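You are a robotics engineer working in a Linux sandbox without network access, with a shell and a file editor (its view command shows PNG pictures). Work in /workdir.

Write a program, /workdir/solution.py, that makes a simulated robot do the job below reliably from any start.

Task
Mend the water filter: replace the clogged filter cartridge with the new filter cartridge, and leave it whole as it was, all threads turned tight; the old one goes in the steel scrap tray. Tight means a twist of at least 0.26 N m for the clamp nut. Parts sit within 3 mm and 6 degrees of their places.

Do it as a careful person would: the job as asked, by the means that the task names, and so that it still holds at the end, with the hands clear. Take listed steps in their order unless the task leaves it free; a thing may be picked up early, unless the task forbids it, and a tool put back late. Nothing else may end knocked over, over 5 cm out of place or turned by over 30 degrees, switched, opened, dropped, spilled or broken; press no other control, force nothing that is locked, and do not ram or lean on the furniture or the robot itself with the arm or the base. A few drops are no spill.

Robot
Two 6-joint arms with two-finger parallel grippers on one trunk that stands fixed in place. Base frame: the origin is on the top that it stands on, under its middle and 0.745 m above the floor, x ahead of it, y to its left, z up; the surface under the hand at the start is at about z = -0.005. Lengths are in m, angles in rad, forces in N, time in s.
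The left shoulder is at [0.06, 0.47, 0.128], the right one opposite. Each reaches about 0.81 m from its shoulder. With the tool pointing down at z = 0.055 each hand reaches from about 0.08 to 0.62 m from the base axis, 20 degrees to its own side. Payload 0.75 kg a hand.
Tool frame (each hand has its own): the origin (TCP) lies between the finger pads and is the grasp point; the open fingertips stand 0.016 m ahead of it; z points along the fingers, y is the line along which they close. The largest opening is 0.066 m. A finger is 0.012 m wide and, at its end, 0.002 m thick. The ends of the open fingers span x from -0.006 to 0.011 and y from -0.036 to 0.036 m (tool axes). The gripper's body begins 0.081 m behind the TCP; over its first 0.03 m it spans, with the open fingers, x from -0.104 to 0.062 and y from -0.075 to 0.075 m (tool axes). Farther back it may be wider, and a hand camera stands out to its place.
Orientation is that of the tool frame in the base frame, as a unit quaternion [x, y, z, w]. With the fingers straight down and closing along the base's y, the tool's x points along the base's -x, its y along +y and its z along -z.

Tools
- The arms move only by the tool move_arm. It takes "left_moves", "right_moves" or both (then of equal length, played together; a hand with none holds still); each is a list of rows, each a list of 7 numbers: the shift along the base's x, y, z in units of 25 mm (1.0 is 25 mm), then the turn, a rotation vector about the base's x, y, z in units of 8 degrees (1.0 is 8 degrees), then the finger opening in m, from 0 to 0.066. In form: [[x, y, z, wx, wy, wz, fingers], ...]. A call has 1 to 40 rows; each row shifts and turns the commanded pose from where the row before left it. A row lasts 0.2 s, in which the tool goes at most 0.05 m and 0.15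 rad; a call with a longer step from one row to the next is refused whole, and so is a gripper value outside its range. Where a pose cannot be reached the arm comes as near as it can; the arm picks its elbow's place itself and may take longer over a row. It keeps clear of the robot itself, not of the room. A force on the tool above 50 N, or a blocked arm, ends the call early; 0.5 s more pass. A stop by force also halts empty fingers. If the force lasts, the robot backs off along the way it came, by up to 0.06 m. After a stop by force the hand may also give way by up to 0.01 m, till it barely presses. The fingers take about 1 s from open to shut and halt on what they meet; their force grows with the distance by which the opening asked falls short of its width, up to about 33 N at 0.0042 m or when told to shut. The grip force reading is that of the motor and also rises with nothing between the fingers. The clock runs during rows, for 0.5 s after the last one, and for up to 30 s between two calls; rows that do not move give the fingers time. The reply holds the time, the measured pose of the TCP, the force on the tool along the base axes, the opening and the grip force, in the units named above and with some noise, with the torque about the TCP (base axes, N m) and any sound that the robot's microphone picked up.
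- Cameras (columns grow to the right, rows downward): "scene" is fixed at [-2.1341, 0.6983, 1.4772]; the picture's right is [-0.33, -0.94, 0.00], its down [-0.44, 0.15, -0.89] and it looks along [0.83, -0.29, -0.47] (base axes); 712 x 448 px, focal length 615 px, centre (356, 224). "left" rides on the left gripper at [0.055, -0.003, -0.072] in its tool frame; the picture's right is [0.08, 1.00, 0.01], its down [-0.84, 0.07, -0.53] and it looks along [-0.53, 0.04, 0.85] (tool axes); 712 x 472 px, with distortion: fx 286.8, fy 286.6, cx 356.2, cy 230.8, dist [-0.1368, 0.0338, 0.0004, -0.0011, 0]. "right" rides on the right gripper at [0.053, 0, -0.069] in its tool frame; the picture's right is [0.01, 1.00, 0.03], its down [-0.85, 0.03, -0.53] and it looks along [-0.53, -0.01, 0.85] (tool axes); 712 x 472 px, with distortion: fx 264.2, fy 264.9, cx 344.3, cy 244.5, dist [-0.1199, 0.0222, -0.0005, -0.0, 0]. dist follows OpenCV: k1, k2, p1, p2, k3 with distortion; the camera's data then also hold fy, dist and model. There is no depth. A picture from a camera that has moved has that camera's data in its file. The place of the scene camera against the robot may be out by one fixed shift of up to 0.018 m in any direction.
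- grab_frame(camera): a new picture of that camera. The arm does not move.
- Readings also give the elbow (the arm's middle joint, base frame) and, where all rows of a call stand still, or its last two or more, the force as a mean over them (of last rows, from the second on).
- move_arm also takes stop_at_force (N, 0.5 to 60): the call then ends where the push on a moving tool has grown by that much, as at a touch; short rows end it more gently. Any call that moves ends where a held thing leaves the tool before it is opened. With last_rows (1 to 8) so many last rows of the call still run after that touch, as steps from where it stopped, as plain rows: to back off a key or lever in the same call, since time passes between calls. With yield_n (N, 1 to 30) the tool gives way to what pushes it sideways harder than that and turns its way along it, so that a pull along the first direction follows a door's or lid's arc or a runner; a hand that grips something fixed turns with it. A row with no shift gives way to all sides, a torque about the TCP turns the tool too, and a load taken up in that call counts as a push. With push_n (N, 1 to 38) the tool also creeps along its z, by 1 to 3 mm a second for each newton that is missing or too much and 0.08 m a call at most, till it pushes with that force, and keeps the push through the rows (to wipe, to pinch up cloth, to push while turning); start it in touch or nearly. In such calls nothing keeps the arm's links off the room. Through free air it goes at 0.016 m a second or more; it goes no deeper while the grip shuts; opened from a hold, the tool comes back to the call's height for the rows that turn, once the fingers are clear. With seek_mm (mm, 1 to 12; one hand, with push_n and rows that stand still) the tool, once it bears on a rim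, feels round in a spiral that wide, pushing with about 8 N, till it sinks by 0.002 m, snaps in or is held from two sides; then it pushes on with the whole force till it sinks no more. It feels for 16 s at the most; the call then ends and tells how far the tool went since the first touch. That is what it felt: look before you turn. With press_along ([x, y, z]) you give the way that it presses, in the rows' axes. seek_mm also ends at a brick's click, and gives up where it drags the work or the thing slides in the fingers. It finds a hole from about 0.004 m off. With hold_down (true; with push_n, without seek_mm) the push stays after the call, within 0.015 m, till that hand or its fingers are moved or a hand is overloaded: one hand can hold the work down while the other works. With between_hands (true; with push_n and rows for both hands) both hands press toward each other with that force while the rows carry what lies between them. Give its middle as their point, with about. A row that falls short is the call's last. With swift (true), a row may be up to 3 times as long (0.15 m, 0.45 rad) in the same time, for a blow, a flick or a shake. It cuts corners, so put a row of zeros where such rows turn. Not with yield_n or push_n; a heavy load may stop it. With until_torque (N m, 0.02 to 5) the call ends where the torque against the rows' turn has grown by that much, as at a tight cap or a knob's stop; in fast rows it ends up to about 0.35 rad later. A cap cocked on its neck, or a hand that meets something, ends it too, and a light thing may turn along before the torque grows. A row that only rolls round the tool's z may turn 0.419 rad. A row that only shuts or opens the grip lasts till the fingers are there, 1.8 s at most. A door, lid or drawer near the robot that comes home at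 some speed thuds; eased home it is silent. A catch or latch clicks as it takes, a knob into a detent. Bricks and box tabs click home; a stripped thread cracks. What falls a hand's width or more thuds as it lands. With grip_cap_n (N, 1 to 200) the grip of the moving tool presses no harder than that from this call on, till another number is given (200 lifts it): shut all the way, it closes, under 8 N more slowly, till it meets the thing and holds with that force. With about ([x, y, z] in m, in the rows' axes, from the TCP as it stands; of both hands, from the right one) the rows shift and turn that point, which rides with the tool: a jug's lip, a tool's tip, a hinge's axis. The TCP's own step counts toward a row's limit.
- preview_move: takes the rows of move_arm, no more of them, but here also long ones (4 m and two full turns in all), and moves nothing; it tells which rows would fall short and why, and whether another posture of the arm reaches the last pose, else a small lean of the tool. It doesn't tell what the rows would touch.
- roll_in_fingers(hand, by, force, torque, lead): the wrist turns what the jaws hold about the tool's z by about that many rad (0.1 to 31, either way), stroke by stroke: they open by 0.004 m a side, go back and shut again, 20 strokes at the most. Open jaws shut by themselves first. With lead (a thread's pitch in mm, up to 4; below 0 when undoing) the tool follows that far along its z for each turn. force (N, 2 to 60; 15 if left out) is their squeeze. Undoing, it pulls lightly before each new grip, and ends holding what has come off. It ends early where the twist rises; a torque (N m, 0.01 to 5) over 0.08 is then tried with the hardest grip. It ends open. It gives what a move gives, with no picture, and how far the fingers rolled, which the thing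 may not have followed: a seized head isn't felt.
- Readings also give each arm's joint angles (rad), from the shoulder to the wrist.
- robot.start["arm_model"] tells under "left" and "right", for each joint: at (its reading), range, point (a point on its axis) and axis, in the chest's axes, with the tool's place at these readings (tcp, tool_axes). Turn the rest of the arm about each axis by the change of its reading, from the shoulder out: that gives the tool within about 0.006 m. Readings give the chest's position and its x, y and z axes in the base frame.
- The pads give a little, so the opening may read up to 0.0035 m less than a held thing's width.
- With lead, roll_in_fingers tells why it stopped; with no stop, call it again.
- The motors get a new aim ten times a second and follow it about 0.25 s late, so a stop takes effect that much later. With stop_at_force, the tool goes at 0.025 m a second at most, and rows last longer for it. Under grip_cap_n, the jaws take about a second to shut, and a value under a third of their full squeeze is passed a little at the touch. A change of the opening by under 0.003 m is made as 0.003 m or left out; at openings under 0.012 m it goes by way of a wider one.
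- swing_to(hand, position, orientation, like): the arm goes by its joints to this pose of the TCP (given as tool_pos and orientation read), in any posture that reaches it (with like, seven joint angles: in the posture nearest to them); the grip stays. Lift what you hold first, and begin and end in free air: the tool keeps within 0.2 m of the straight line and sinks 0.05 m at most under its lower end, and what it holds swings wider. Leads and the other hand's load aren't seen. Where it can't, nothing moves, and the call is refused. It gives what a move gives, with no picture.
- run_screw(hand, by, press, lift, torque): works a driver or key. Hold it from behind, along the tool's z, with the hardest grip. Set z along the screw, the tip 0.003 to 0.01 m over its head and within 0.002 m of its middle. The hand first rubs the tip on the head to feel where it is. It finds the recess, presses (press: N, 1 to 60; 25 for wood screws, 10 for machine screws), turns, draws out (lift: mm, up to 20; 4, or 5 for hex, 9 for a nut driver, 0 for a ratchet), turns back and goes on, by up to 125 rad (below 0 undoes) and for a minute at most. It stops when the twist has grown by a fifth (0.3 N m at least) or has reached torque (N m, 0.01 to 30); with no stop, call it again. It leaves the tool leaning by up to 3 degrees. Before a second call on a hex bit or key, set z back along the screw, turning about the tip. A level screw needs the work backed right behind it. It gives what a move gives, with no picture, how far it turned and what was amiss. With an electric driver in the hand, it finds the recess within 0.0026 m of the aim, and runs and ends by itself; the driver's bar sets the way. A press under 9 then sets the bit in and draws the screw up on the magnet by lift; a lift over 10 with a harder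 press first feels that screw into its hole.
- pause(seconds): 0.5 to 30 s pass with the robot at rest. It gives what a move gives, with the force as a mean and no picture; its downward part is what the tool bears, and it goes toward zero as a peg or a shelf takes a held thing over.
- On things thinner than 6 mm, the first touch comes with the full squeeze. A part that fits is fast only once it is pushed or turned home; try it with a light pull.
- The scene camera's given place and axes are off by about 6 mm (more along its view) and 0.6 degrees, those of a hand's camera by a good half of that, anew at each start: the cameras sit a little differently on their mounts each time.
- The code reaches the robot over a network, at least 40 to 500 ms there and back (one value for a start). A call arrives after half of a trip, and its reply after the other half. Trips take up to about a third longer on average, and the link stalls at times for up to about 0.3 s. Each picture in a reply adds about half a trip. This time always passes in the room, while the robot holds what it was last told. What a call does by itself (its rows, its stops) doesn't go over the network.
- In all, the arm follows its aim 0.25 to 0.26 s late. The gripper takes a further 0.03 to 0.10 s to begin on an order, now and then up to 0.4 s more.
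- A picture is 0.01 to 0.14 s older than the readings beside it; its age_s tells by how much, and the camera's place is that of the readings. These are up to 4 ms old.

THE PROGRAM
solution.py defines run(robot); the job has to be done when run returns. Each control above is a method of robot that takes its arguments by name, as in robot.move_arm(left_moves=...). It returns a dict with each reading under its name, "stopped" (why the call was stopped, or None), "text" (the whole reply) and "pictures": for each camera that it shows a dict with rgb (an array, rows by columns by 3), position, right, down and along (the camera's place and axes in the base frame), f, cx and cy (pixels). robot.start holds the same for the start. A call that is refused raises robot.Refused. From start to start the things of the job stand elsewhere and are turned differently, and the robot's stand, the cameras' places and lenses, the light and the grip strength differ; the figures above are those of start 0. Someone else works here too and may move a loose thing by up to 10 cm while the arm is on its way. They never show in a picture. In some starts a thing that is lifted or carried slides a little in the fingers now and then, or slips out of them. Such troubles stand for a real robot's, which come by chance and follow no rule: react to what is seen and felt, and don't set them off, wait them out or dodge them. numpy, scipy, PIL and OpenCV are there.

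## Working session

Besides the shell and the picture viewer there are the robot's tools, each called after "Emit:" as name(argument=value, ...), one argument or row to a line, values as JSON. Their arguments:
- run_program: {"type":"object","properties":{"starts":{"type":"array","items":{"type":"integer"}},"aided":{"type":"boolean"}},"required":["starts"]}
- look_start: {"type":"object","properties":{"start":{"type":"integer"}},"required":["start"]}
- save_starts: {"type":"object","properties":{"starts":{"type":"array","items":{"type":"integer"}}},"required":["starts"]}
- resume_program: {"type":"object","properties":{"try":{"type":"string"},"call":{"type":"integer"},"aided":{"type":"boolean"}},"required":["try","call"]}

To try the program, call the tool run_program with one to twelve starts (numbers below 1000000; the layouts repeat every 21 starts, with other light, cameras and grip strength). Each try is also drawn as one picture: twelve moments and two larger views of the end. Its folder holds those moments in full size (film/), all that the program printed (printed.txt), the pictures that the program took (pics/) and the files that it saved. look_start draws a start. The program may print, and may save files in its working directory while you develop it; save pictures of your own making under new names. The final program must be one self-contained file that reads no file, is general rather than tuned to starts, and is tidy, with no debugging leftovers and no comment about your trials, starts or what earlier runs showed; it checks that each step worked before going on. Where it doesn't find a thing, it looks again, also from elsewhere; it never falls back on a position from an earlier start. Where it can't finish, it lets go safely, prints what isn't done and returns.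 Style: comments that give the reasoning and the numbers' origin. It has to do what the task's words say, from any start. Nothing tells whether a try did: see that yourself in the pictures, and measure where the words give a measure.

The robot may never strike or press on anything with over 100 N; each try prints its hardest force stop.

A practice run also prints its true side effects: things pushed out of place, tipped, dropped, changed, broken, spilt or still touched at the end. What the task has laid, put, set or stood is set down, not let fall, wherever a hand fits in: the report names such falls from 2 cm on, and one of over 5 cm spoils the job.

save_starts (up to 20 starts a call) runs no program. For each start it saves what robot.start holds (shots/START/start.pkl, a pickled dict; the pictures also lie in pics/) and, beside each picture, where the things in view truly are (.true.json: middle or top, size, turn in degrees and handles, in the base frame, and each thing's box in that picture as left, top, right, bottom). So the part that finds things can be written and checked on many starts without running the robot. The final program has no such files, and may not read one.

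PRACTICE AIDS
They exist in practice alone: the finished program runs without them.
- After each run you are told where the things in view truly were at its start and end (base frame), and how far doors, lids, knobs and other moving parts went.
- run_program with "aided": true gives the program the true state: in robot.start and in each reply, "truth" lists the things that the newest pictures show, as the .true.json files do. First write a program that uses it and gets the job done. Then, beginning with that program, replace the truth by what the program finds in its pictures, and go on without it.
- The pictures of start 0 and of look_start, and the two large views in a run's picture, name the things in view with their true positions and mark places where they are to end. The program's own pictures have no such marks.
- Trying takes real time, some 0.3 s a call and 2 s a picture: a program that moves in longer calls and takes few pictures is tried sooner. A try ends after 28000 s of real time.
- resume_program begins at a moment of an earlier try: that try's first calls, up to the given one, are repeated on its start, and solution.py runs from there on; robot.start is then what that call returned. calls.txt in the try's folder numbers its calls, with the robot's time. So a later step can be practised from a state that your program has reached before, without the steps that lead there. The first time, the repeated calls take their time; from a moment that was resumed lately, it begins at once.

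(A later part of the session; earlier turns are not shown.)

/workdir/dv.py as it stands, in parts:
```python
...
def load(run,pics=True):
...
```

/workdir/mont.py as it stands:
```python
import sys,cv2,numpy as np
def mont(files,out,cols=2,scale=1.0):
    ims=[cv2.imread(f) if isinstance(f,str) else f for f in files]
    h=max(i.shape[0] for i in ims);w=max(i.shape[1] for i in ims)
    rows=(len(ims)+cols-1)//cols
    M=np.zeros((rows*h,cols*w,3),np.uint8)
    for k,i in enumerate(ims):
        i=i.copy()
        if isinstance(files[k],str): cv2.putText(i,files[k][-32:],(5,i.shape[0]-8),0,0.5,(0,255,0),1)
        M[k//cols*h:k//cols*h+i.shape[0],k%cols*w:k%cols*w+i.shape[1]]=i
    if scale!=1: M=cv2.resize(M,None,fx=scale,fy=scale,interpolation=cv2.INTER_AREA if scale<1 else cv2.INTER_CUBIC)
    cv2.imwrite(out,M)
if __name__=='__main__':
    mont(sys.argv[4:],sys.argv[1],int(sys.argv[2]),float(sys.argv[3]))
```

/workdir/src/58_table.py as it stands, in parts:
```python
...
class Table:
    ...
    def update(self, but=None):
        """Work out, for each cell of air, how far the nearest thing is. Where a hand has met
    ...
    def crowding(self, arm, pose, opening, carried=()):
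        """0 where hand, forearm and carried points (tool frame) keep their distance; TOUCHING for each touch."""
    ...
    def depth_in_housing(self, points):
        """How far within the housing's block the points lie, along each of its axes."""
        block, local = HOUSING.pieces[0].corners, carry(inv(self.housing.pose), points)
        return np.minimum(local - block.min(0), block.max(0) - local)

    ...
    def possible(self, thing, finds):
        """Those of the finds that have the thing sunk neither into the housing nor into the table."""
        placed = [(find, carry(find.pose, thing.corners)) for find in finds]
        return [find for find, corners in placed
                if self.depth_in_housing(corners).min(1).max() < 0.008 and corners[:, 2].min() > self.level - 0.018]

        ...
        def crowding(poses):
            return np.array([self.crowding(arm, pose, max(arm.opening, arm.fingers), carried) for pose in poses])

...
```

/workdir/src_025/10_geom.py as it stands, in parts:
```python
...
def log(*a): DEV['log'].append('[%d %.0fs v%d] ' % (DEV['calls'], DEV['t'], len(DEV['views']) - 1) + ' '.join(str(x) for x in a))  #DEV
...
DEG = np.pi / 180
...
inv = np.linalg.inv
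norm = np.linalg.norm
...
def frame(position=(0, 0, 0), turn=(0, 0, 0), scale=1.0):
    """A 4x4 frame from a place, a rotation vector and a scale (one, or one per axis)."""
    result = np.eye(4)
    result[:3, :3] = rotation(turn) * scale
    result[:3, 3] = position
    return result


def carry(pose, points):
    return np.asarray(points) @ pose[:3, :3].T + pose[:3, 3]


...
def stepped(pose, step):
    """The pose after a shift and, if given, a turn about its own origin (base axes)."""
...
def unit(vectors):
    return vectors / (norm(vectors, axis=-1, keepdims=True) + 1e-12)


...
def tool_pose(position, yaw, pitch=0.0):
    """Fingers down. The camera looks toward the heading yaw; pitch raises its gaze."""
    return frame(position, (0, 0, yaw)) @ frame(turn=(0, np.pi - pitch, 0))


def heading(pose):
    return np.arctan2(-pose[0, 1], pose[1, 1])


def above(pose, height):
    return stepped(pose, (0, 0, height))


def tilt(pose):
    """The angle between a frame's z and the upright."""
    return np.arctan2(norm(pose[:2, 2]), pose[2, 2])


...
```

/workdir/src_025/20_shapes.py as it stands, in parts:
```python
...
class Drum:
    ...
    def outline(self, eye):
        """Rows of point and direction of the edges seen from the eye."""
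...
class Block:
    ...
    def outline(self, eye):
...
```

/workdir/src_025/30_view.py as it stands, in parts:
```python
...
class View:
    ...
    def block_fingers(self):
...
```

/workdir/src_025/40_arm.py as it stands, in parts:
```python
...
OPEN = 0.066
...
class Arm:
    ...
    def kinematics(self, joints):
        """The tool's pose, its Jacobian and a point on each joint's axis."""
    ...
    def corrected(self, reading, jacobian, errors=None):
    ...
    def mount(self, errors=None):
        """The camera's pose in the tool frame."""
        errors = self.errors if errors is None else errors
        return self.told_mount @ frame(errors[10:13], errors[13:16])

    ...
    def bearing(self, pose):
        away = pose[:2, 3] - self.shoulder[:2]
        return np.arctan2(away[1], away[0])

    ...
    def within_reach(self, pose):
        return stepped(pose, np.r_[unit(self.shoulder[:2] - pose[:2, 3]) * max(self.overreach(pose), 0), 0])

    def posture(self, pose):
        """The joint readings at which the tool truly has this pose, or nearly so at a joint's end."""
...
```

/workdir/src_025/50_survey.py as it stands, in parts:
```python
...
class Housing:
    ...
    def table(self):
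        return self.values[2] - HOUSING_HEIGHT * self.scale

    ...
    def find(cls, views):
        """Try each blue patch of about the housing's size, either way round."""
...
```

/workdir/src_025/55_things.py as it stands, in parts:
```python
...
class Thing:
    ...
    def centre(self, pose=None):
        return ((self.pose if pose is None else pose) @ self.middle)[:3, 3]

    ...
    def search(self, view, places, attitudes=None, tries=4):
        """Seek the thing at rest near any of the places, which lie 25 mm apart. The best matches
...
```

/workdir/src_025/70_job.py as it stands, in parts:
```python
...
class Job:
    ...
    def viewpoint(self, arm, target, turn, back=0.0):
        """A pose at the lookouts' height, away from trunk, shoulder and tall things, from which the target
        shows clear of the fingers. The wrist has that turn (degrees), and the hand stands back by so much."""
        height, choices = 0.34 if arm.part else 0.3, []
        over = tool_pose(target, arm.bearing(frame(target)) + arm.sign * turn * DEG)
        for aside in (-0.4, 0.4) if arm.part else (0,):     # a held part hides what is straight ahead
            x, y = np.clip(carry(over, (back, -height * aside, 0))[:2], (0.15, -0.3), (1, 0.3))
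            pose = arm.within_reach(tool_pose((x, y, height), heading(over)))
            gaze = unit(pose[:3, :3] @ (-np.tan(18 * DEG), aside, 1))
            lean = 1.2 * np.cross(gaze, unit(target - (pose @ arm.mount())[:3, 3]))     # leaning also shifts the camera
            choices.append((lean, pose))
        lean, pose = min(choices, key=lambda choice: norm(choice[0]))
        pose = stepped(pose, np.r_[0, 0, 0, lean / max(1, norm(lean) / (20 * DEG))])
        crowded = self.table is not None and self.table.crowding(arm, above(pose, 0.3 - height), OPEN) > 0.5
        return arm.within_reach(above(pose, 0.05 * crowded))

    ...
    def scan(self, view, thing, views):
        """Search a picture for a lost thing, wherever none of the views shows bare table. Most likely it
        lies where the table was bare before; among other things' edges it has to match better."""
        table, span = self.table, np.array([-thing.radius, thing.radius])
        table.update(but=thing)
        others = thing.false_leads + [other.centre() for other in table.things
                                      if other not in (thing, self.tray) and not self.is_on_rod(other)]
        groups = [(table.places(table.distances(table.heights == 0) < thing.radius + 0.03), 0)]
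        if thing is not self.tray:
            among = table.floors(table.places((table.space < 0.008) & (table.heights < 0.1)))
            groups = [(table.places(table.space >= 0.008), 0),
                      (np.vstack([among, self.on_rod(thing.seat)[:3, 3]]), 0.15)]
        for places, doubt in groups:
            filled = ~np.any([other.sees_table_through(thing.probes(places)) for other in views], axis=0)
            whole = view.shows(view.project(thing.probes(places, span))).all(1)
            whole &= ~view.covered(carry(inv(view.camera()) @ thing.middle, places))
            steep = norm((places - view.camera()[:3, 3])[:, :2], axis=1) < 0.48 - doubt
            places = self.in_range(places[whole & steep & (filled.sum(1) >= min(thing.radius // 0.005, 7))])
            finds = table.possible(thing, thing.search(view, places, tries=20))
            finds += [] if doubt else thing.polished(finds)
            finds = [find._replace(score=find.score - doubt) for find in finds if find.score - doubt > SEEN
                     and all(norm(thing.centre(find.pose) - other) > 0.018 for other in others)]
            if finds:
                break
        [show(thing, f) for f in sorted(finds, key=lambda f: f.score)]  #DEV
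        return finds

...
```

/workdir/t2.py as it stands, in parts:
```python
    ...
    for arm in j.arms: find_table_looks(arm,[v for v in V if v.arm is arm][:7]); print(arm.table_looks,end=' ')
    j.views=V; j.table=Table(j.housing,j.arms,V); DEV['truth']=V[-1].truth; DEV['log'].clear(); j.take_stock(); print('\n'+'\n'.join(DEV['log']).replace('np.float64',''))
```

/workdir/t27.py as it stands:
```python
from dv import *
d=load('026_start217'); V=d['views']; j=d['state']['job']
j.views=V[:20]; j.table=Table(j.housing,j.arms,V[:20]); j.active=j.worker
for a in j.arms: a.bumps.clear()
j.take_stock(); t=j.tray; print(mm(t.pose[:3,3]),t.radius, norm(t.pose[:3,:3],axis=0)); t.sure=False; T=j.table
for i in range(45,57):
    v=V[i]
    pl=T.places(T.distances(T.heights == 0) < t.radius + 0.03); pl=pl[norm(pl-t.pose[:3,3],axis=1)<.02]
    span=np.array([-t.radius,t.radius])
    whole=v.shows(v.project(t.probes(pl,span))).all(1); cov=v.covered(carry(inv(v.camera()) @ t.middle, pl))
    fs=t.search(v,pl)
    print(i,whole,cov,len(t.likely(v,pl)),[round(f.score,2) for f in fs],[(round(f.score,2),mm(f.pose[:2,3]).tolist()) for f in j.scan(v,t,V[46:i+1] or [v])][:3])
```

```bash
cd /workdir && cat src/40_arm.py; grep -h 'FOUND scrap' runs/02[3-6]*/log.txt | awk -F'[][]' '{print $4}' | awk '{printf "(%d,%d) ", $1,$2}'
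```

```text
# --------------------------------------------------------------------- arms

OPEN = 0.066
TIPS = 0.016        # from the TCP to the fingertips
STIFFNESS = 2000    # N/m, measured by pressing on the table
TOUCH = 3.5         # N; five times the noise of a force reading


class Arm:
    """One arm. All poses that go in and out are true ones: readings with the fitted errors added."""
    JOINTS = [0, 1, 3, 4, 5, 6]                 # the third of the seven readings is no joint
    # What may be wrong, and by about how much: the six joints' zeros (rad), their sag (rad for
    # each m of lever), and the camera's place (m) and turn (rad) on its bracket.
    ERROR_SPREAD = np.r_[0.015, 0.015, 0.015, 0.04, 0.04, 0.04, 0.01, 0.01, 0.01, 0.01,
                         0.002, 0.002, 0.004, 0.005, 0.005, 0.005]

    def __init__(self, robot, side):
        self.robot, self.side = robot, side
        self.sign = 1 if side == 'left' else -1
        model = robot.start['arm_model'][side]
        self.chest = frame(robot.start['chest position'])
        self.zero, self.limits, self.points, self.axes = (
            np.array(model[key])[self.JOINTS] for key in ('at', 'range', 'point', 'axis'))
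        self.tool_at_zero = frame(model['tcp'], rotation_vector(np.transpose(model['tool_axes'])))
        self.shoulder = carry(self.chest, self.points[1])
        self.wrist = carry(inv(self.tool_at_zero), self.points[4])
        self.length = norm(self.points[2] - self.points[1]) + norm(self.points[4] - self.points[2])
        self.errors = np.zeros(len(self.ERROR_SPREAD))
        self.note(robot.start)
        self.command, self.fingers = self.reading, OPEN
        self.drags = collections.deque([2.0], 9)    # the joints' friction (N) in the last free descents
        self.told_mount = inv(self.reading) @ View.told_pose(robot.start['pictures'][side])
        self.table_looks = None
        self.part = self.held = None            # what the fingers hold, and its pose in the tool frame
        self.bumps = []                         # the poses in which the hand has met something unforeseen

    def note(self, reply):
        side = self.side
        self.reply = reply
        self.reading = frame(reply[side + '_tool_pos'], Rotation.from_quat(reply[side + '_orientation']).as_rotvec())
        self.joints = np.array(reply[side + '_joint angles'])[self.JOINTS]
        self.opening = reply[side + '_opening']
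        self.force = np.array(reply[side + '_ft_force'])
        self.twist = -self.reading[:3, 2] @ reply[side + '_wrist_torque']

    def kinematics(self, joints):
        """The tool's pose, its Jacobian and a point on each joint's axis."""
        pose, axes, points = self.chest, [], []
        for axis, point, angle in zip(self.axes, self.points, joints - self.zero):
            axes.append(pose[:3, :3] @ axis)
            points.append(carry(pose, point))
            turn = frame(turn=axis * angle)
            turn[:3, 3] = point - turn[:3, :3] @ point
            pose = pose @ turn
        pose = pose @ self.tool_at_zero
        return pose, np.c_[np.cross(axes, pose[:3, 3] - points), axes].T, np.array(points)

    def corrected(self, reading, jacobian, errors=None):
        errors = self.errors if errors is None else errors
        # The Jacobian's third row is the lever with which weight at the tool turns each joint.
        angles = errors[:6] - np.r_[0, errors[6:10], 0] * jacobian[2]
        pose = reading
        for column, angle in zip(jacobian.T[::-1], angles[::-1]):
            pivot = reading[:3, 3] + np.cross(column[3:], column[:3])
            turn = frame(turn=column[3:] * angle)
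            turn[:3, 3] = pivot - turn[:3, :3] @ pivot
            pose = turn @ pose
        return pose

    def mount(self, errors=None):
        """The camera's pose in the tool frame."""
        errors = self.errors if errors is None else errors
        return self.told_mount @ frame(errors[10:13], errors[13:16])

    @property
    def pose(self):
        return self.corrected(self.reading, self.kinematics(self.joints)[1])

    @property
    def slant(self):
        """How far the held part's top is turned from the palm toward the camera's side."""
        return np.arctan2(self.held[0, 2], -self.held[2, 2])

    def bearing(self, pose):
        away = pose[:2, 3] - self.shoulder[:2]
        return np.arctan2(away[1], away[0])

    def wrist_turn(self, pose):
        return wrapped(heading(pose) - self.bearing(pose))

    def overreach(self, pose):
        """How much farther out a pose lies than the arm reaches with its elbow still 30 degrees bent."""
        away = carry(pose, self.wrist) - self.shoulder
        return norm(away[:2]) - np.sqrt(max((self.length * np.cos(15 * DEG)) ** 2 - away[2] ** 2, 0))

    def within_reach(self, pose):
        return stepped(pose, np.r_[unit(self.shoulder[:2] - pose[:2, 3]) * max(self.overreach(pose), 0), 0])

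    def posture(self, pose):
        """The joint readings at which the tool truly has this pose, or nearly so at a joint's end."""
        joints = np.array([-self.sign * self.bearing(pose), 0.2, 1.5, 0, 1.4, self.sign * self.wrist_turn(pose)])
        for _ in range(40):
            reading, jacobian, _ = self.kinematics(joints)
            miss = gap(pose, self.corrected(reading, jacobian))
            joints[5] = wrapped(joints[5])
            allowed = np.clip(joints, self.limits[:, 0] + 0.03, self.limits[:, 1] - 0.03)
            if norm(miss) < 1e-4 and norm(joints - allowed) < 0.2:
                return allowed
            step = np.linalg.solve(jacobian.T @ jacobian + 1e-5 * np.eye(6), jacobian.T @ miss)
            joints = joints + step / max(1, 2 * np.abs(step).max())
        raise OutOfReach('the %s hand cannot reach %s' % (self.side, pose[:3, 3].round(3)))

    def way(self, poses, pace=0.03):
        """Poses a row apart along straight lines, turning the way round that the wrist's range allows."""
        way = poses[:1]
        for start, end in zip(poses, poses[1:]):
            spin = self.bearing(end) + self.wrist_turn(end) - self.bearing(start) - self.wrist_turn(start)
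            rest = gap(stepped(end, (0, 0, 0, 0, 0, -spin)), start)
            count = int(max(norm(rest[:3]) / pace, (abs(spin) + norm(rest[3:])) / 0.14)) + 1
            way += [stepped(stepped(start, rest * t), (0, 0, 0, 0, 0, spin * t))
                    for t in np.arange(1, count + 1) / count]
        return way

    def look(self):
        view = View(self, self.robot.grab_frame(camera=self.side)['pictures'][self.side])
        if self.part:
            view.covers.append((self.part.shape, inv(self.mount()) @ self.held @ self.part.size))
        keep(view)  #DEV
        return view

    def send(self, steps, **options):
        """Play shifts and turns (m, rad) as rows, keeping track of the commanded pose."""
        rows = [[*(step[:3] / 0.025), *(step[3:] / (8 * DEG)), self.fingers] for step in steps]
        reply = self.robot.move_arm(**{self.side + '_moves': np.array(rows).tolist()}, **options)
        self.note(reply)
        for step in steps:
            self.command = stepped(self.command, step)
        DEV['state'].setdefault('moves', []).append((self.side, DEV['calls'], self.command, self.reading, self.joints, self.force, self.opening, self.twist))  #DEV
        if reply['stopped']:
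            log('  STOPPED', self.side, reply['stopped'], mm(self.lag[:3]), self.force)  #DEV
            self.command = self.reading         # the robot, too, goes on from where it got to
        if self.part and ('left the tool' in str(reply['stopped']) or self.opening < 4 * MM):
            part, self.part = self.part, None
            part.pose, part.sure, part.lost = self.pose @ self.held, False, True
            raise Mishap('the %s slipped out of the fingers' % part.name)
        return reply['stopped']

    @property
    def lag(self):
        return gap(self.command, self.reading)

    def move(self, steps):
        """Friction and a light touch together read up to 20 N. More means that the hand has met
        something: then note where, and stop pressing on it."""
        if self.send(steps) or norm(self.force) > 25:
            log('  BUMP', self.side, mm(self.pose[:3, 3]), self.force)  #DEV
            self.bumps.append(self.pose)
            self.send([-self.lag / 6] * 6)
            raise OutOfReach('something is in the way of the %s hand' % self.side)

    def shift(self, step, pace=0.01):
        """Move by a shift and turn in even rows of at most pace m."""
        step = np.r_[step, np.zeros(6 - len(step))]
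        count = min(int(max(norm(step[:3]) / pace, norm(step[3:]) / 0.13)) + 1, 39)
        before = self.reading[2, 3]
        self.move([step / count] * count + [np.zeros(6)])
        if self.reading[2, 3] - before < min(0.8 * step[2], -1.5 * MM):
            self.drags.append(self.force[2])

    def go(self, *poses):
        """Go through these poses in free air."""
        self.follow(self.way([self.command] + [self.kinematics(self.posture(pose))[0] for pose in poses]))

    def swing(self, pose):
        """Go to a pose in free air with all joints turning evenly, which suits large leans."""
        postures = np.linspace(self.joints, self.posture(pose), 38)
        self.follow([self.command] + [self.kinematics(joints)[0] for joints in postures])

    def follow(self, way):
        """A lag that friction does not explain means that the robot has cut a call short at a joint's
        end or changed its commanded pose. Then the way is taken up again a little farther on."""
        for _ in range(4):
            steps = [gap(b, a) for a, b in zip(way, way[1:])] + [np.zeros(6)] * 2
            for first in range(0, len(steps), 40):
                self.move(steps[first:first + 40])
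            if norm(self.lag[:3]) < 0.03 and norm(self.lag[3:]) < 6 * DEG:
                return
            log('  SHORT', self.side, mm(self.lag[:3]), self.lag[3:] / DEG, self.force)  #DEV
            self.command = self.reading
            done = np.argmin([norm(gap(pose, self.reading) / ([0.03] * 3 + [0.14] * 3)) for pose in way])
            rest = way[done + 3:] or way[-1:]
            way = self.way([self.command, rest[0]]) + rest[1:]
        raise OutOfReach('the %s hand fell short of its aim' % self.side)

    def trim(self, pose, within=0.6 * MM, height=1.5 * MM, tries=14):
        """The joints stick, so nudge the command by what is missing till the readings agree,
        or till the force is more than friction ever reads."""
        for _ in range(tries):
            miss = gap(pose, self.pose)
            there = norm(miss[:2]) < within and abs(miss[2]) < height and norm(miss[3:5]) < within / 0.06
            if there or norm(self.force) > 16:
                break
            miss[2] *= abs(miss[2]) > height
            self.shift(np.clip(0.7 * miss, -0.02, 0.02))
        miss = gap(pose, self.pose); log('  trim', _, mm(miss[:3]), (miss[3:] / DEG).round(1), 'lag', mm(self.lag[:3]))  #DEV

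    def pressed(self, way=DOWN):
        """The force (N) with which something stands against the tool."""
        return -self.force @ way - np.median(self.drags)

    def sink(self, pose, stride=8 * MM, way=DOWN, touch=TOUCH):
        """Go on to a pose in steps, the first ones short, or till a touch. Gives the distance that is left."""
        for count in range(70):
            miss, pressed = gap(pose, self.pose), self.pressed(way)
            left = miss[:3] @ way
            if left < 0.7 * MM or pressed > touch:
                break
            ahead = min(left + 0.5 * MM, 2 * MM if count < 4 or pressed > touch / 2 else stride)
            self.shift(0.5 * miss + np.r_[(ahead - 0.5 * left) * way, 0, 0, 0], 4 * MM)
        log('  sink', count, mm(miss[:3]), (miss[3:] / DEG).round(1), 'lag', mm(self.lag[:3]), 'pressed %.1f' % pressed, self.force)  #DEV
        return left

    def ease(self, force):
        """Rise by enough to press no harder than this."""
        if self.pressed() > force + 1:
            self.shift((0, 0, (self.pressed() - force) / STIFFNESS))

    def tug(self):
        """Does what is gripped come away? Pull till the hand rises, or is held by over twice its friction."""
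        height, command = self.pose[2, 3], self.command
        for _ in range(15):
            self.shift((0, 0, 2.5 * MM))
            if self.pose[2, 3] > height + 5 * MM:
                return True
            if self.force[2] < -10:
                break
        self.shift(gap(command, self.command))
        return False

    def stir(self, radius, lean):
        """Circle twice round the present command, leaning so that the fingers point outward, and come back."""
        angles = np.linspace(0, 4 * np.pi, 21)
        swell = np.minimum(1, np.minimum(angles, angles[::-1]) / np.pi)
        x, y = swell * np.cos(angles), swell * np.sin(angles)
        self.send(list(np.diff(np.c_[radius * x, radius * y, 0 * x, lean * y, -lean * x, 0 * x], axis=0)))

    def release(self):
        """Stop pressing first, or the hand would dive when the fingers open."""
        self.part = None
        self.ease(-1)
        self.grip(self.opening + 0.02)

    def grip(self, opening):
        """The fingers may begin 0.5 s late and take 1 s; six rows and the pause after them cover that."""
        self.fingers = float(np.clip(opening, 0, OPEN))
        self.send([np.zeros(6)] * 6)

    def seize(self, part, width):
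        """Shut the fingers on a part; they set it square and in the middle. The pads give by up to 4 mm."""
        self.grip(0)
        log('  grip', part.name, mm(self.opening - width))  #DEV
        if not -6 * MM < self.opening - width < 3 * MM:
            raise Mishap('the fingers missed the %s' % part.name)
        seen = inv(self.pose) @ part.pose
        self.part, self.held = part, frame(seen[:3, 3] * (1, 0, 1), (0, np.arctan2(seen[0, 2], seen[2, 2]), 0))

    def roll(self, angle, pace=0.4, **options):
        """Turn the last joint alone; counterclockwise seen from above."""
        count = int(abs(angle) / pace) + 1
        return self.send([np.r_[0, 0, 0, -self.command[:3, 2] * angle / count]] * count + [np.zeros(6)], **options)


(214,-148) (79,-255) (104,-282) (326,-188) (181,-182) (271,-312) (29,-265) (151,-272) (110,-176) (231,-203) (212,-348) (65,-166) (63,-190) (217,-414) (214,-399) (123,-157) (110,-290) (319,-213) (69,-178) (205,-269) (249,-108) (272,-395) (208,-337) (327,-194) (213,-154) (67,-256) (99,-280) (327,-189) (180,-182) (268,-314) (25,-265) (149,-270) (110,-177) (229,-196) (209,-335) (208,-336) (58,-175) (214,-414) (214,-399) (128,-156) (106,-293) (321,-213) (58,-173) (207,-338) (212,-344) (221,-327) (207,-338) (209,-335) 
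```

```bash
cd /workdir && cat > t28.py <<'EOF'
from dv import *
import re
rng=np.random.default_rng(0)
def vp(self, arm, target, turn, back, A, D, G):
    height, choices = 0.34, []
    over = tool_pose(target, arm.bearing(frame(target)) + arm.sign * turn * DEG)
    for s in (-1,1):
        x, y = np.clip(carry(over, (back, -s*D, 0))[:2], (0.15, -0.3), (1, 0.3))
        pose = arm.within_reach(tool_pose((x, y, height), heading(over)))
        gaze = unit(pose[:3, :3] @ (-np.tan(G * DEG), s*A, 1))
        lean = 1.2 * np.cross(gaze, unit(target - (pose @ arm.mount())[:3, 3]))
        choices.append((lean, pose))
    lean, pose = min(choices, key=lambda choice: norm(choice[0]))
    pose = stepped(pose, np.r_[0, 0, 0, lean / max(1, norm(lean) / (20 * DEG))])
    crowded = self.table.crowding(arm, above(pose, 0.3 - height), OPEN) > 0.5
    return arm.within_reach(above(pose, 0.05 * crowded))
opts=[(.4,.136,18,.06),(.55,.136,18,.06),(.55,.187,18,.06),(.6,.17,18,.06),(.6,.17,14,.04),(.7,.2,16,.05)]
res={o:[] for o in opts}
for p in sorted(glob.glob('runs/02[346]*')):
    r=p[5:]; d=load(r,False); j=d['state']['job']; j.table.update(but=j.old)
    l=[l for l in open(p+'/log.txt') if re.search('(spot|NOTSEEN) scrap',l)][0]; v=d['views'][int(re.search(r'v(\d+)\]',l)[1])]
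    c0=np.array(re.search(r'tray \[([^]]*)\]',[l for l in open(p+'/log.txt') if 'FOUND scrap' in l][0])[1].split(),float)/1000
    v.rgb=np.zeros((472,712,3),'u1'); v.block_fingers(); v.covers=v.covers[:1]; arm=v.arm; t=j.tray
    for k in range(6):
        P=t.pose.copy(); P[:3,3]=c0+np.r_[rng.uniform(-.07,.07,2)*(k>0),0]
        for o in opts:
            pose=vp(j,arm,t.centre(P),70,o[3],*o[:3])
            try: q=arm.posture(pose); re_,J,_=arm.kinematics(q); pose=arm.corrected(re_,J)
            except OutOfReach: res[o].append((-1,0,0)); continue
            Q=inv(pose@arm.mount())@P
            res[o].append((len(v.outline(t.shape,Q)[0])/len(t.shape.outline(inv(Q)[:3,3])),180-tilt(pose)/DEG,pose[1,3]))
for o in opts:
    a=np.array(res[o]); print(o,'unreach',(a[:,0]<0).sum(),'vis',np.percentile(a[a[:,0]>=0,0],[0,2,10,50]).round(2),'lean',np.percentile(a[:,1],[50,90]).round(),'ymax',a[:,2].max().round(2))
EOF
python3 t28.py
```

```text
(0.4, 0.136, 18, 0.06) unreach 0 vis [0.36 0.38 0.63 0.89] lean [ 5. 17.] ymax -0.06
(0.55, 0.136, 18, 0.06) unreach 0 vis [0.45 0.47 0.71 0.98] lean [12. 16.] ymax -0.06
(0.55, 0.187, 18, 0.06) unreach 0 vis [0.45 0.47 0.7  0.99] lean [10. 16.] ymax -0.06
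(0.6, 0.17, 18, 0.06) unreach 0 vis [0.48 0.5  0.72 1.  ] lean [12. 17.] ymax -0.06
(0.6, 0.17, 14, 0.04) unreach 0 vis [0.58 0.67 0.91 1.  ] lean [12. 17.] ymax -0.06
(0.7, 0.2, 16, 0.05) unreach 0 vis [0.52 0.56 0.82 1.  ] lean [14. 19.] ymax -0.06
```

```bash
cd /workdir && sed -i 's/^opts=.*/opts=[(.5,.17,12,.06),(.5,.17,10,.06),(.55,.187,12,.06),(.55,.187,10,.06),(.6,.204,12,.06),(.6,.204,9,.06),(.45,.153,10,.06)]/' t28.py && python3 t28.py
```

```text
(0.5, 0.17, 12, 0.06) unreach 0 vis [0.59 0.73 1.   1.  ] lean [ 7. 15.] ymax -0.06
(0.5, 0.17, 10, 0.06) unreach 0 vis [0.58 0.92 1.   1.  ] lean [ 8. 15.] ymax -0.06
(0.55, 0.187, 12, 0.06) unreach 0 vis [0.58 0.83 1.   1.  ] lean [ 9. 15.] ymax -0.06
(0.55, 0.187, 10, 0.06) unreach 0 vis [0.55 0.91 1.   1.  ] lean [ 9. 16.] ymax -0.06
(0.6, 0.204, 12, 0.06) unreach 0 vis [0.55 0.83 1.   1.  ] lean [11. 17.] ymax -0.06
(0.6, 0.204, 9, 0.06) unreach 0 vis [0.52 0.77 1.   1.  ] lean [11. 17.] ymax -0.06
(0.45, 0.153, 10, 0.06) unreach 0 vis [0.59 0.86 1.   1.  ] lean [ 7. 14.] ymax -0.06
```

```bash
cd /workdir && python3 - <<'EOF'
def sub(p,old,new):
    s=open(p).read(); assert s.count(old)==1,old; open(p,'w').write(s.replace(old,new))
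p='src/70_job.py'
sub(p,"""        height, choices = 0.34 if arm.part else 0.3, []
        over = tool_pose(target, arm.bearing(frame(target)) + arm.sign * turn * DEG)
        for aside in (-0.4, 0.4) if arm.part else (0,):     # a held part hides what is straight ahead
""","""        # A held part hides the picture's middle, so then the target is put above and beside it.
        height, ahead, asides = (0.34, 10 * DEG, (-0.5, 0.5)) if arm.part else (0.3, 18 * DEG, (0,))
        over, choices = tool_pose(target, arm.bearing(frame(target)) + arm.sign * turn * DEG), []
        for aside in asides:
""")
sub(p,"(-np.tan(18 * DEG), aside, 1)","(-np.tan(ahead), aside, 1)")
sub(p,"table, span = self.table, np.array([-thing.radius, thing.radius])","table, span = self.table, np.array([-1, 1]) * min(thing.radius, 0.03)")
p='src/58_table.py'
sub(p,"placed = [(find, carry(find.pose, thing.corners)) for find in finds]","placed = [(find, np.vstack([carry(find.pose, thing.corners), thing.centre(find.pose)])) for find in finds]")
sub(p,"""for find, corners in placed
                if self.depth_in_housing(corners).min(1).max() < 0.008 and corners[:, 2].min()""","""for find, points in placed
                if self.depth_in_housing(points).min(1).max() < 0.008 and points[:, 2].min()""")
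EOF
./build.sh; python3 t27.py | sed 's/np.float64//g' | cut -c1-200; grep -n -E '^ *26[3-6]' runs/026_start217/calls.txt | cut -c1-100; cat resume.py
```

```text
[ 213.2 -337.9   -2.5] 0.055 [1.0093 1.0005 1.    ]
45 [False False] [False  True] 2 [(-0.28), (-0.28), (-0.29), (-0.28)] []
46 [False False] [False  True] 2 [(-0.29), (-0.3), (-0.31), (0.36)] []
47 [False False] [False  True] 2 [(0.68), (-0.28), (0.18), (0.29)] []
48 [False False] [False False] 2 [(0.66), (0.07), (-0.06), (0.55)] [((0.65), [211.0, -345.5]), ((0.65), [211.0, -345.5])]
49 [False False] [False False] 2 [(0.82), (0.71), (0.67), (0.57)] [((0.82), [213.4, -338.1]), ((0.69), [218.9, -323.7]), ((0.67), [214.2, -329.7])]
50 [False False] [False False] 0 [] []
51 [False False] [False False] 2 [(0.75), (0.78), (-0.24), (0.61)] []
52 [False  True] [False False] 2 [(0.79), (0.75), (0.63), (-0.22)] [((0.79), [210.9, -341.0]), ((0.75), [220.7, -344.7]), ((0.63), [200.4, -326.5])]
53 [False False] [False False] 2 [(0.0), (0.73), (0.46), (-0.19)] [((0.73), [214.3, -342.0]), ((0.69), [210.8, -337.7]), ((0.73), [214.3, -342.0])]
54 [False False] [False False] 0 [] []
55 [ True  True] [False False] 2 [(0.71), (0.65), (0.26), (0.08)] []
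56 [False False] [False False] 0 [] []
263:263 444.3 s move_arm
264:264 444.3 s grab_frame
265:265 449.3 s move_arm
266:266 449.4 s grab_frame
# dev only: complete robot.start after a resume
_init = Job.__init__
def init(self, robot):
    st = robot.start = dict(robot.start); st.setdefault('arm_model', {"left": {"at": [1.05575, 0.35936, 0.00017, 0.7936, 0.00017, 2.00486, 1.05016], "range": [[-3.05433, 3.05433], [-1.81514, 1.22173], [0.0, 0.0], [0.03491, 3.10669], [-3.05433, 3.05433], [-1.8326, 2.19911], [-3.05433, 3.05433]], "point": [[0.06, 0.47, -0.048], [0.06, 0.47, 0.0], [0.06, 0.47, 0.0], [0.1394, 0.3297, 0.2599], [0.2294, 0.1706, 0.3411], [0.2745, 0.0911, 0.3817], [0.2736, 0.0925, 0.277]], "axis": [[0.0, 0.0, -1.0], [0.8703, 0.4925, 0.0], [0.0, 0.0, 0.0], [0.8703, 0.4925, 0.0], [-0.4501, 0.7954, -0.4059], [0.8703, 0.4925, -0.0001], [0.008, -0.014, 0.9999]], "slides": [False, False, False, False, False, False, False], "tcp": [0.2729, 0.0939, 0.182], "tool_axes": [[-1.0, 0.0048, 0.0073], [0.0049, 0.9999, 0.014], [-0.0073, 0.014, -0.9999]]}, "right": {"at": [1.04249, 0.16424, 0.0, 1.08071, 0.00087, 1.91079, 1.03812], "range": [[-3.05433, 3.05433], [-1.81514, 1.22173], [0.0, 0.0], [0.03491, 3.10669], [-3.05433, 3.05433], [-1.8326, 2.19911], [-3.05433, 3.05433]], "point": [[0.06, -0.47, -0.048], [0.06, -0.47, 0.0], [0.06, -0.47, 0.0], [0.1143, -0.3769, 0.2863], [0.2098, -0.2133, 0.3503], [0.2576, -0.1314, 0.3823], [0.2568, -0.1327, 0.2776]], "axis": [[0.0, 0.0, 1.0], [-0.8637, 0.5041, 0.0], [0.0, 0.0, 0.0], [-0.8637, 0.5041, 0.0], [0.4775, 0.8182, 0.3202], [-0.8638, 0.5038, 0.0009], [-0.0079, -0.0117, -0.9999]], "slides": [False, False, False, False, False, False, False], "tcp": [0.2561, -0.1338, 0.1826], "tool_axes": [[-1.0, -0.0039, 0.0071], [-0.0039, 0.9999, -0.0117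], [-0.0071, -0.0117, -0.9999]]}})
    st['pictures'] = {k: robot.grab_frame(camera=k)['pictures'][k] for k in ('left', 'right')}
    _init(self, robot)
Job.__init__ = init
```

Emit:
run_program(
  starts=[301,322,161,162,163,164,165,166,167,168,169,170],
)

```text
start 301: the program ran to its end; ended at 1108 s after 634 calls; force stops 0; side effects: none; picture: runs/027_start301/film.png
truly, at the start (base frame, m): filter cartridge middle [0.182, -0.17, 0.025], turned 83.0 degrees; baffle disc middle [0.208, 0.102, 0.111], turned -96.0 degrees; filter bowl middle [0.208, 0.102, 0.085], turned -96.0 degrees; sealing collar middle [0.208, 0.102, 0.133], turned -96.0 degrees; clamp nut middle [0.208, 0.102, 0.152], turned 49.0 degrees; clogged filter cartridge middle [0.208, 0.102, 0.074], turned -96.0 degrees; steel scrap tray top [0.216, -0.341, -0.001], turned -110.0 degrees; after-wax oil bottle middle [0.317, 0.279, 0.049], turned 47.0 degrees; steel scrap tray middle [0.216, -0.341, 0.009], turned -110.0 degrees; leaflet middle [0.4, -0.498, 0.133], turned -95.0 degrees; strip box middle [0.432, 0.153, 0.095], turned 20.0 degrees
truly, at the end (base frame, m): filter cartridge middle [0.207, 0.102, 0.074], turned 83.0 degrees; baffle disc middle [0.207, 0.102, 0.111], turned -157.0 degrees; filter bowl middle [0.207, 0.102, 0.085], turned -97.0 degrees; sealing collar middle [0.207, 0.102, 0.133], turned -97.0 degrees; clamp nut middle [0.208, 0.102, 0.151], turned -13.0 degrees; clogged filter cartridge middle [0.216, -0.338, 0.028], turned -7.0 degrees; steel scrap tray top [0.216, -0.341, -0.001], turned -110.0 degrees; after-wax oil bottle middle [0.317, 0.279, 0.049], turned 47.0 degrees; steel scrap tray middle [0.216, -0.341, 0.009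], turned -110.0 degrees; strip box middle [0.432, 0.153, 0.095], turned 20.0 degrees; leaflet middle [0.4, -0.498, 0.133], turned -95.0 degrees
The filter is mended; the clamp nut bore a twist of 0.61 N m.

start 322: the program ran to its end; ended at 1085 s after 633 calls; force stops 0; side effects: none; picture: runs/027_start322/film.png
truly, at the start (base frame, m): filter cartridge middle [0.182, -0.17, 0.025], turned 83.0 degrees; baffle disc middle [0.208, 0.102, 0.111], turned -96.0 degrees; filter bowl middle [0.208, 0.102, 0.085], turned -96.0 degrees; sealing collar middle [0.208, 0.102, 0.133], turned -96.0 degrees; clamp nut middle [0.208, 0.102, 0.152], turned 49.0 degrees; clogged filter cartridge middle [0.208, 0.102, 0.074], turned -96.0 degrees; steel scrap tray top [0.216, -0.341, -0.001], turned -110.0 degrees; strip box middle [0.432, 0.153, 0.095], turned 20.0 degrees; after-wax oil bottle middle [0.317, 0.279, 0.049], turned 47.0 degrees; steel scrap tray middle [0.216, -0.341, 0.009], turned -110.0 degrees; leaflet middle [0.4, -0.498, 0.133], turned -95.0 degrees
truly, at the end (base frame, m): filter cartridge middle [0.207, 0.102, 0.074], turned 83.0 degrees; baffle disc middle [0.208, 0.101, 0.111], turned -81.0 degrees; filter bowl middle [0.208, 0.102, 0.085], turned -97.0 degrees; sealing collar middle [0.207, 0.101, 0.133], turned -98.0 degrees; clamp nut middle [0.208, 0.102, 0.151], turned -116.0 degrees; clogged filter cartridge middle [0.215, -0.339, 0.028], turned -22.0 degrees; after-wax oil bottle middle [0.317, 0.279, 0.049], turned 47.0 degrees; steel scrap tray middle [0.216, -0.341, 0.009], turned -110.0 degrees; strip box middle [0.432, 0.153, 0.095], turned 20.0 degrees; leaflet middle [0.4, -0.498, 0.133], turned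 -95.0 degrees
The filter is mended; the clamp nut bore a twist of 0.66 N m.

start 161: the program ran to its end; ended at 1028 s after 548 calls; force stops 0; side effects: none; picture: runs/027_start161/film.png
truly, at the start (base frame, m): filter cartridge middle [0.24, 0.075, 0.023], turned -50.0 degrees; baffle disc middle [0.125, 0.18, 0.105], turned -84.0 degrees; filter bowl middle [0.125, 0.18, 0.08], turned -84.0 degrees; sealing collar middle [0.125, 0.18, 0.126], turned -84.0 degrees; clamp nut middle [0.125, 0.18, 0.145], turned 173.0 degrees; clogged filter cartridge middle [0.125, 0.18, 0.069], turned -84.0 degrees; steel scrap tray top [0.058, -0.194, -0.001], turned -92.0 degrees; washing-up liquid middle [0.293, -0.629, 0.108], turned -62.0 degrees; leaflet middle [0.46, -0.278, 0.12], turned -76.0 degrees
truly, at the end (base frame, m): filter cartridge middle [0.125, 0.18, 0.069], turned -124.0 degrees; baffle disc middle [0.125, 0.18, 0.105], turned -88.0 degrees; filter bowl middle [0.125, 0.18, 0.08], turned -86.0 degrees; sealing collar middle [0.125, 0.18, 0.126], turned -87.0 degrees; clamp nut middle [0.125, 0.18, 0.142], turned -17.0 degrees; clogged filter cartridge middle [0.061, -0.199, 0.027], turned -10.0 degrees; steel scrap tray top [0.058, -0.193, -0.001], turned -92.0 degrees; leaflet middle [0.46, -0.278, 0.12], turned -76.0 degrees; steel scrap tray middle [0.058, -0.193, 0.009], turned -92.0 degrees; washing-up liquid middle [0.293, -0.629, 0.108], turned -62.0 degrees
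The filter is mended; the clamp nut bore a twist of 0.60 N m.

start 162: the program ran to its end; ended at 951 s after 593 calls; force stops 0; side effects: none; picture: runs/027_start162/film.png
truly, at the start (base frame, m): filter cartridge middle [0.068, 0.101, 0.017], turned 121.0 degrees; baffle disc middle [0.199, 0.145, 0.095], turned -86.0 degrees; filter bowl middle [0.199, 0.145, 0.071], turned -86.0 degrees; sealing collar middle [0.199, 0.145, 0.114], turned -86.0 degrees; clamp nut middle [0.199, 0.145, 0.13], turned -86.0 degrees; clogged filter cartridge middle [0.199, 0.145, 0.061], turned -86.0 degrees; steel scrap tray top [0.21, -0.273, -0.006], turned -143.0 degrees; leaflet middle [0.502, -0.318, 0.126], turned -69.0 degrees; steel scrap tray middle [0.21, -0.273, 0.005], turned -143.0 degrees
truly, at the end (base frame, m): filter cartridge middle [0.198, 0.145, 0.061], turned 91.0 degrees; baffle disc middle [0.198, 0.145, 0.095], turned -85.0 degrees; filter bowl middle [0.198, 0.146, 0.071], turned -85.0 degrees; sealing collar middle [0.198, 0.145, 0.114], turned -86.0 degrees; clamp nut middle [0.199, 0.145, 0.13], turned 120.0 degrees; clogged filter cartridge middle [0.209, -0.272, 0.021], turned -100.0 degrees; steel scrap tray top [0.211, -0.272, -0.006], turned -143.0 degrees; steel scrap tray middle [0.211, -0.272, 0.005], turned -143.0 degrees; leaflet middle [0.502, -0.318, 0.126], turned -69.0 degrees
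The filter is mended; the clamp nut bore a twist of 0.63 N m.

start 163: the program ran to its end; ended at 1028 s after 580 calls; force stops 0; side effects: none; picture: runs/027_start163/film.png
truly, at the start (base frame, m): filter cartridge middle [0.088, 0.085, 0.021], turned -53.0 degrees; filter bowl middle [0.185, 0.163, 0.076], turned -92.0 degrees; clamp nut middle [0.185, 0.163, 0.136], turned -164.0 degrees; clogged filter cartridge middle [0.185, 0.163, 0.065], turned -92.0 degrees; steel scrap tray top [0.251, -0.11, -0.002], turned 93.0 degrees; leaflet middle [0.459, -0.436, 0.121], turned -84.0 degrees; cream tube middle [0.385, 0.218, 0.08], turned -128.0 degrees; pre-wax gel bottle middle [0.251, -0.674, 0.049], turned 1.0 degrees; after-wax oil bottle middle [0.09, 0.289, 0.049], turned -34.0 degrees
truly, at the end (base frame, m): filter cartridge middle [0.185, 0.163, 0.065], turned -128.0 degrees; baffle disc middle [0.185, 0.163, 0.099], turned -89.0 degrees; filter bowl middle [0.185, 0.162, 0.076], turned -92.0 degrees; sealing collar middle [0.185, 0.163, 0.119], turned -76.0 degrees; clamp nut middle [0.185, 0.163, 0.134], turned -18.0 degrees; clogged filter cartridge middle [0.251, -0.11, 0.025], turned -1.0 degrees; steel scrap tray top [0.251, -0.11, -0.002], turned 93.0 degrees; cream tube middle [0.385, 0.218, 0.08], turned -128.0 degrees; after-wax oil bottle middle [0.09, 0.289, 0.049], turned -34.0 degrees; leaflet middle [0.459, -0.436, 0.121], turned -84.0 degrees; steel scrap tray middle [0.251, -0.11, 0.009], turned 93.0 degrees
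The filter is mended; the clamp nut bore a twist of 0.65 N m.

start 164: the program ran to its end; ended at 1136 s after 579 calls; force stops 0; side effects: none; picture: runs/027_start164/film.png
truly, at the start (base frame, m): filter cartridge middle [0.218, -0.267, 0.027], turned 161.0 degrees; filter bowl middle [0.185, 0.075, 0.088], turned -88.0 degrees; clamp nut middle [0.185, 0.075, 0.153], turned -88.0 degrees; clogged filter cartridge middle [0.185, 0.075, 0.076], turned -88.0 degrees; steel scrap tray top [0.271, -0.391, 0.002], turned -97.0 degrees; steel scrap tray middle [0.271, -0.391, 0.014], turned -97.0 degrees; leaflet middle [0.544, -0.389, 0.127], turned -98.0 degrees
truly, at the end (base frame, m): filter cartridge middle [0.185, 0.075, 0.076], turned 116.0 degrees; baffle disc middle [0.185, 0.076, 0.114], turned -87.0 degrees; filter bowl middle [0.185, 0.075, 0.088], turned -88.0 degrees; sealing collar middle [0.186, 0.075, 0.136], turned -85.0 degrees; clamp nut middle [0.185, 0.075, 0.153], turned 169.0 degrees; clogged filter cartridge middle [0.269, -0.391, 0.031], turned 4.0 degrees; steel scrap tray top [0.272, -0.391, 0.002], turned -97.0 degrees; steel scrap tray middle [0.272, -0.391, 0.014], turned -97.0 degrees; leaflet middle [0.544, -0.389, 0.127], turned -98.0 degrees
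The filter is mended; the clamp nut bore a twist of 0.60 N m.

start 165: the program ran to its end; ended at 867 s after 530 calls; force stops 0; side effects: none; picture: runs/027_start165/film.png
truly, at the start (base frame, m): filter cartridge middle [0.103, -0.077, 0.028], turned -97.0 degrees; baffle disc middle [0.139, 0.164, 0.113], turned -88.0 degrees; filter bowl middle [0.139, 0.164, 0.087], turned -88.0 degrees; sealing collar middle [0.139, 0.164, 0.134], turned -88.0 degrees; clamp nut middle [0.139, 0.164, 0.152], turned 136.0 degrees; clogged filter cartridge middle [0.139, 0.164, 0.076], turned -88.0 degrees; steel scrap tray top [0.21, -0.155, 0.003], turned 69.0 degrees; leaflet middle [0.476, -0.376, 0.138], turned -84.0 degrees; polish remover pump middle [0.193, -0.652, 0.074], turned -49.0 degrees
truly, at the end (base frame, m): filter cartridge middle [0.139, 0.165, 0.076], turned -8.0 degrees; baffle disc middle [0.138, 0.165, 0.113], turned -87.0 degrees; filter bowl middle [0.139, 0.165, 0.087], turned -89.0 degrees; sealing collar middle [0.139, 0.164, 0.134], turned -86.0 degrees; clamp nut middle [0.139, 0.164, 0.151], turned -13.0 degrees; clogged filter cartridge middle [0.207, -0.164, 0.032], turned -165.0 degrees; steel scrap tray top [0.21, -0.155, 0.003], turned 69.0 degrees; steel scrap tray middle [0.21, -0.155, 0.013], turned 69.0 degrees; leaflet middle [0.476, -0.376, 0.138], turned -84.0 degrees
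The filter is mended; the clamp nut bore a twist of 0.61 N m.

start 166: the program ran to its end; ended at 1074 s after 665 calls; force stops 0; side effects: none; picture: runs/027_start166/film.png
truly, at the start (base frame, m): filter cartridge middle [0.332, -0.105, 0.021], turned 56.0 degrees; baffle disc middle [0.201, 0.137, 0.109], turned -89.0 degrees; filter bowl middle [0.201, 0.137, 0.083], turned -89.0 degrees; sealing collar middle [0.201, 0.137, 0.131], turned -89.0 degrees; clamp nut middle [0.201, 0.137, 0.149], turned -89.0 degrees; clogged filter cartridge middle [0.201, 0.137, 0.071], turned -89.0 degrees; steel scrap tray top [0.064, -0.257, -0.004], turned -86.0 degrees; polish remover pump middle [0.265, -0.629, 0.066], turned 39.0 degrees; leaflet middle [0.576, -0.393, 0.13], turned -90.0 degrees
truly, at the end (base frame, m): filter cartridge middle [0.201, 0.137, 0.071], turned -20.0 degrees; baffle disc middle [0.201, 0.138, 0.109], turned -97.0 degrees; filter bowl middle [0.201, 0.137, 0.083], turned -90.0 degrees; sealing collar middle [0.201, 0.137, 0.131], turned -98.0 degrees; clamp nut middle [0.201, 0.137, 0.149], turned -141.0 degrees; clogged filter cartridge middle [0.062, -0.256, 0.025], turned -45.0 degrees; steel scrap tray top [0.064, -0.257, -0.004], turned -86.0 degrees; steel scrap tray middle [0.064, -0.257, 0.007], turned -86.0 degrees; polish remover pump middle [0.265, -0.629, 0.066], turned 39.0 degrees
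The filter is mended; the clamp nut bore a twist of 0.67 N m.

start 167: the program ran to its end; ended at 1065 s after 556 calls; force stops 0; side effects: none; picture: runs/027_start167/film.png
truly, at the start (base frame, m): filter cartridge middle [0.321, 0.023, 0.019], turned -9.0 degrees; baffle disc middle [0.254, 0.173, 0.095], turned -92.0 degrees; filter bowl middle [0.254, 0.173, 0.072], turned -92.0 degrees; sealing collar middle [0.254, 0.173, 0.114], turned -92.0 degrees; clamp nut middle [0.254, 0.173, 0.131], turned 58.0 degrees; clogged filter cartridge middle [0.254, 0.173, 0.062], turned -92.0 degrees; steel scrap tray top [0.099, -0.284, -0.003], turned -91.0 degrees; steel scrap tray middle [0.099, -0.284, 0.008], turned -91.0 degrees
truly, at the end (base frame, m): filter cartridge middle [0.255, 0.174, 0.062], turned 141.0 degrees; baffle disc middle [0.255, 0.173, 0.095], turned -91.0 degrees; filter bowl middle [0.255, 0.173, 0.072], turned -91.0 degrees; sealing collar middle [0.255, 0.173, 0.114], turned -101.0 degrees; clamp nut middle [0.254, 0.173, 0.129], turned -25.0 degrees; clogged filter cartridge middle [0.102, -0.28, 0.023], turned -111.0 degrees; steel scrap tray top [0.099, -0.284, -0.003], turned -91.0 degrees; steel scrap tray middle [0.099, -0.284, 0.008], turned -91.0 degrees; leaflet middle [0.536, -0.437, 0.127], turned -93.0 degrees
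The filter is mended; the clamp nut bore a twist of 0.62 N m.

start 168: the program ran to its end; ended at 1038 s after 605 calls; force stops 0; side effects: none; picture: runs/027_start168/film.png
truly, at the start (base frame, m): filter cartridge middle [0.059, -0.102, 0.024], turned 166.0 degrees; baffle disc middle [0.19, 0.074, 0.108], turned -83.0 degrees; filter bowl middle [0.19, 0.074, 0.083], turned -83.0 degrees; clamp nut middle [0.19, 0.074, 0.148], turned -101.0 degrees; clogged filter cartridge middle [0.19, 0.074, 0.071], turned -83.0 degrees; steel scrap tray top [0.331, -0.188, -0.001], turned 95.0 degrees; steel scrap tray middle [0.331, -0.188, 0.011], turned 95.0 degrees; leaflet middle [0.591, -0.439, 0.125], turned -88.0 degrees
truly, at the end (base frame, m): filter cartridge middle [0.19, 0.073, 0.071], turned -163.0 degrees; baffle disc middle [0.189, 0.073, 0.108], turned -83.0 degrees; filter bowl middle [0.19, 0.073, 0.083], turned -87.0 degrees; sealing collar middle [0.19, 0.073, 0.13], turned -83.0 degrees; clamp nut middle [0.19, 0.074, 0.147], turned -180.0 degrees; clogged filter cartridge middle [0.33, -0.191, 0.028], turned -83.0 degrees; steel scrap tray middle [0.331, -0.188, 0.011], turned 95.0 degrees
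The filter is mended; the clamp nut bore a twist of 0.66 N m.

start 169: the program ran to its end; ended at 1035 s after 638 calls; force stops 0; side effects: none; picture: runs/027_start169/film.png
truly, at the start (base frame, m): filter cartridge middle [0.31, 0.006, 0.025], turned -33.0 degrees; baffle disc middle [0.155, 0.098, 0.102], turned -84.0 degrees; filter bowl middle [0.155, 0.098, 0.079], turned -84.0 degrees; clamp nut middle [0.155, 0.098, 0.137], turned -84.0 degrees; clogged filter cartridge middle [0.155, 0.098, 0.069], turned -84.0 degrees; steel scrap tray top [0.175, -0.184, 0.004], turned 138.0 degrees; steel scrap tray middle [0.175, -0.184, 0.015], turned 138.0 degrees; leaflet middle [0.433, -0.393, 0.124], turned -75.0 degrees
truly, at the end (base frame, m): filter cartridge middle [0.155, 0.099, 0.069], turned -36.0 degrees; baffle disc middle [0.155, 0.099, 0.102], turned -80.0 degrees; filter bowl middle [0.155, 0.098, 0.079], turned -78.0 degrees; sealing collar middle [0.155, 0.097, 0.122], turned -82.0 degrees; clamp nut middle [0.155, 0.098, 0.137], turned -17.0 degrees; clogged filter cartridge middle [0.174, -0.185, 0.03], turned -128.0 degrees; steel scrap tray top [0.175, -0.184, 0.004], turned 138.0 degrees; leaflet middle [0.433, -0.393, 0.124], turned -75.0 degrees; steel scrap tray middle [0.175, -0.184, 0.015], turned 138.0 degrees
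The filter is mended; the clamp nut bore a twist of 0.57 N m.

start 170: the program ran to its end; ended at 1015 s after 563 calls; force stops 0; side effects: none; picture: runs/027_start170/film.png
truly, at the start (base frame, m): filter cartridge middle [0.163, -0.042, 0.024], turned -36.0 degrees; baffle disc middle [0.15, 0.182, 0.104], turned -83.0 degrees; filter bowl middle [0.15, 0.182, 0.08], turned -83.0 degrees; sealing collar middle [0.15, 0.182, 0.124], turned -83.0 degrees; clamp nut middle [0.15, 0.182, 0.143], turned -113.0 degrees; clogged filter cartridge middle [0.15, 0.182, 0.069], turned -83.0 degrees; steel scrap tray top [0.276, -0.313, 0.001], turned -68.0 degrees; rose wax refill middle [0.296, 0.297, 0.05], turned -131.0 degrees; leaflet middle [0.468, -0.423, 0.122], turned -86.0 degrees; steel scrap tray middle [0.276, -0.313, 0.011], turned -68.0 degrees
truly, at the end (base frame, m): filter cartridge middle [0.15, 0.182, 0.069], turned -36.0 degrees; baffle disc middle [0.149, 0.183, 0.104], turned -82.0 degrees; filter bowl middle [0.149, 0.183, 0.08], turned -83.0 degrees; sealing collar middle [0.149, 0.183, 0.124], turned -83.0 degrees; clamp nut middle [0.15, 0.182, 0.141], turned 13.0 degrees; clogged filter cartridge middle [0.278, -0.31, 0.028], turned 98.0 degrees; steel scrap tray top [0.276, -0.313, 0.001], turned -68.0 degrees; rose wax refill middle [0.296, 0.297, 0.05], turned -131.0 degrees; steel scrap tray middle [0.276, -0.313, 0.011], turned -68.0 degrees; leaflet middle [0.468, -0.423, 0.122], turned -86.0 degrees
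The filter is mended; the clamp nut bore a twist of 0.68 N m.
```

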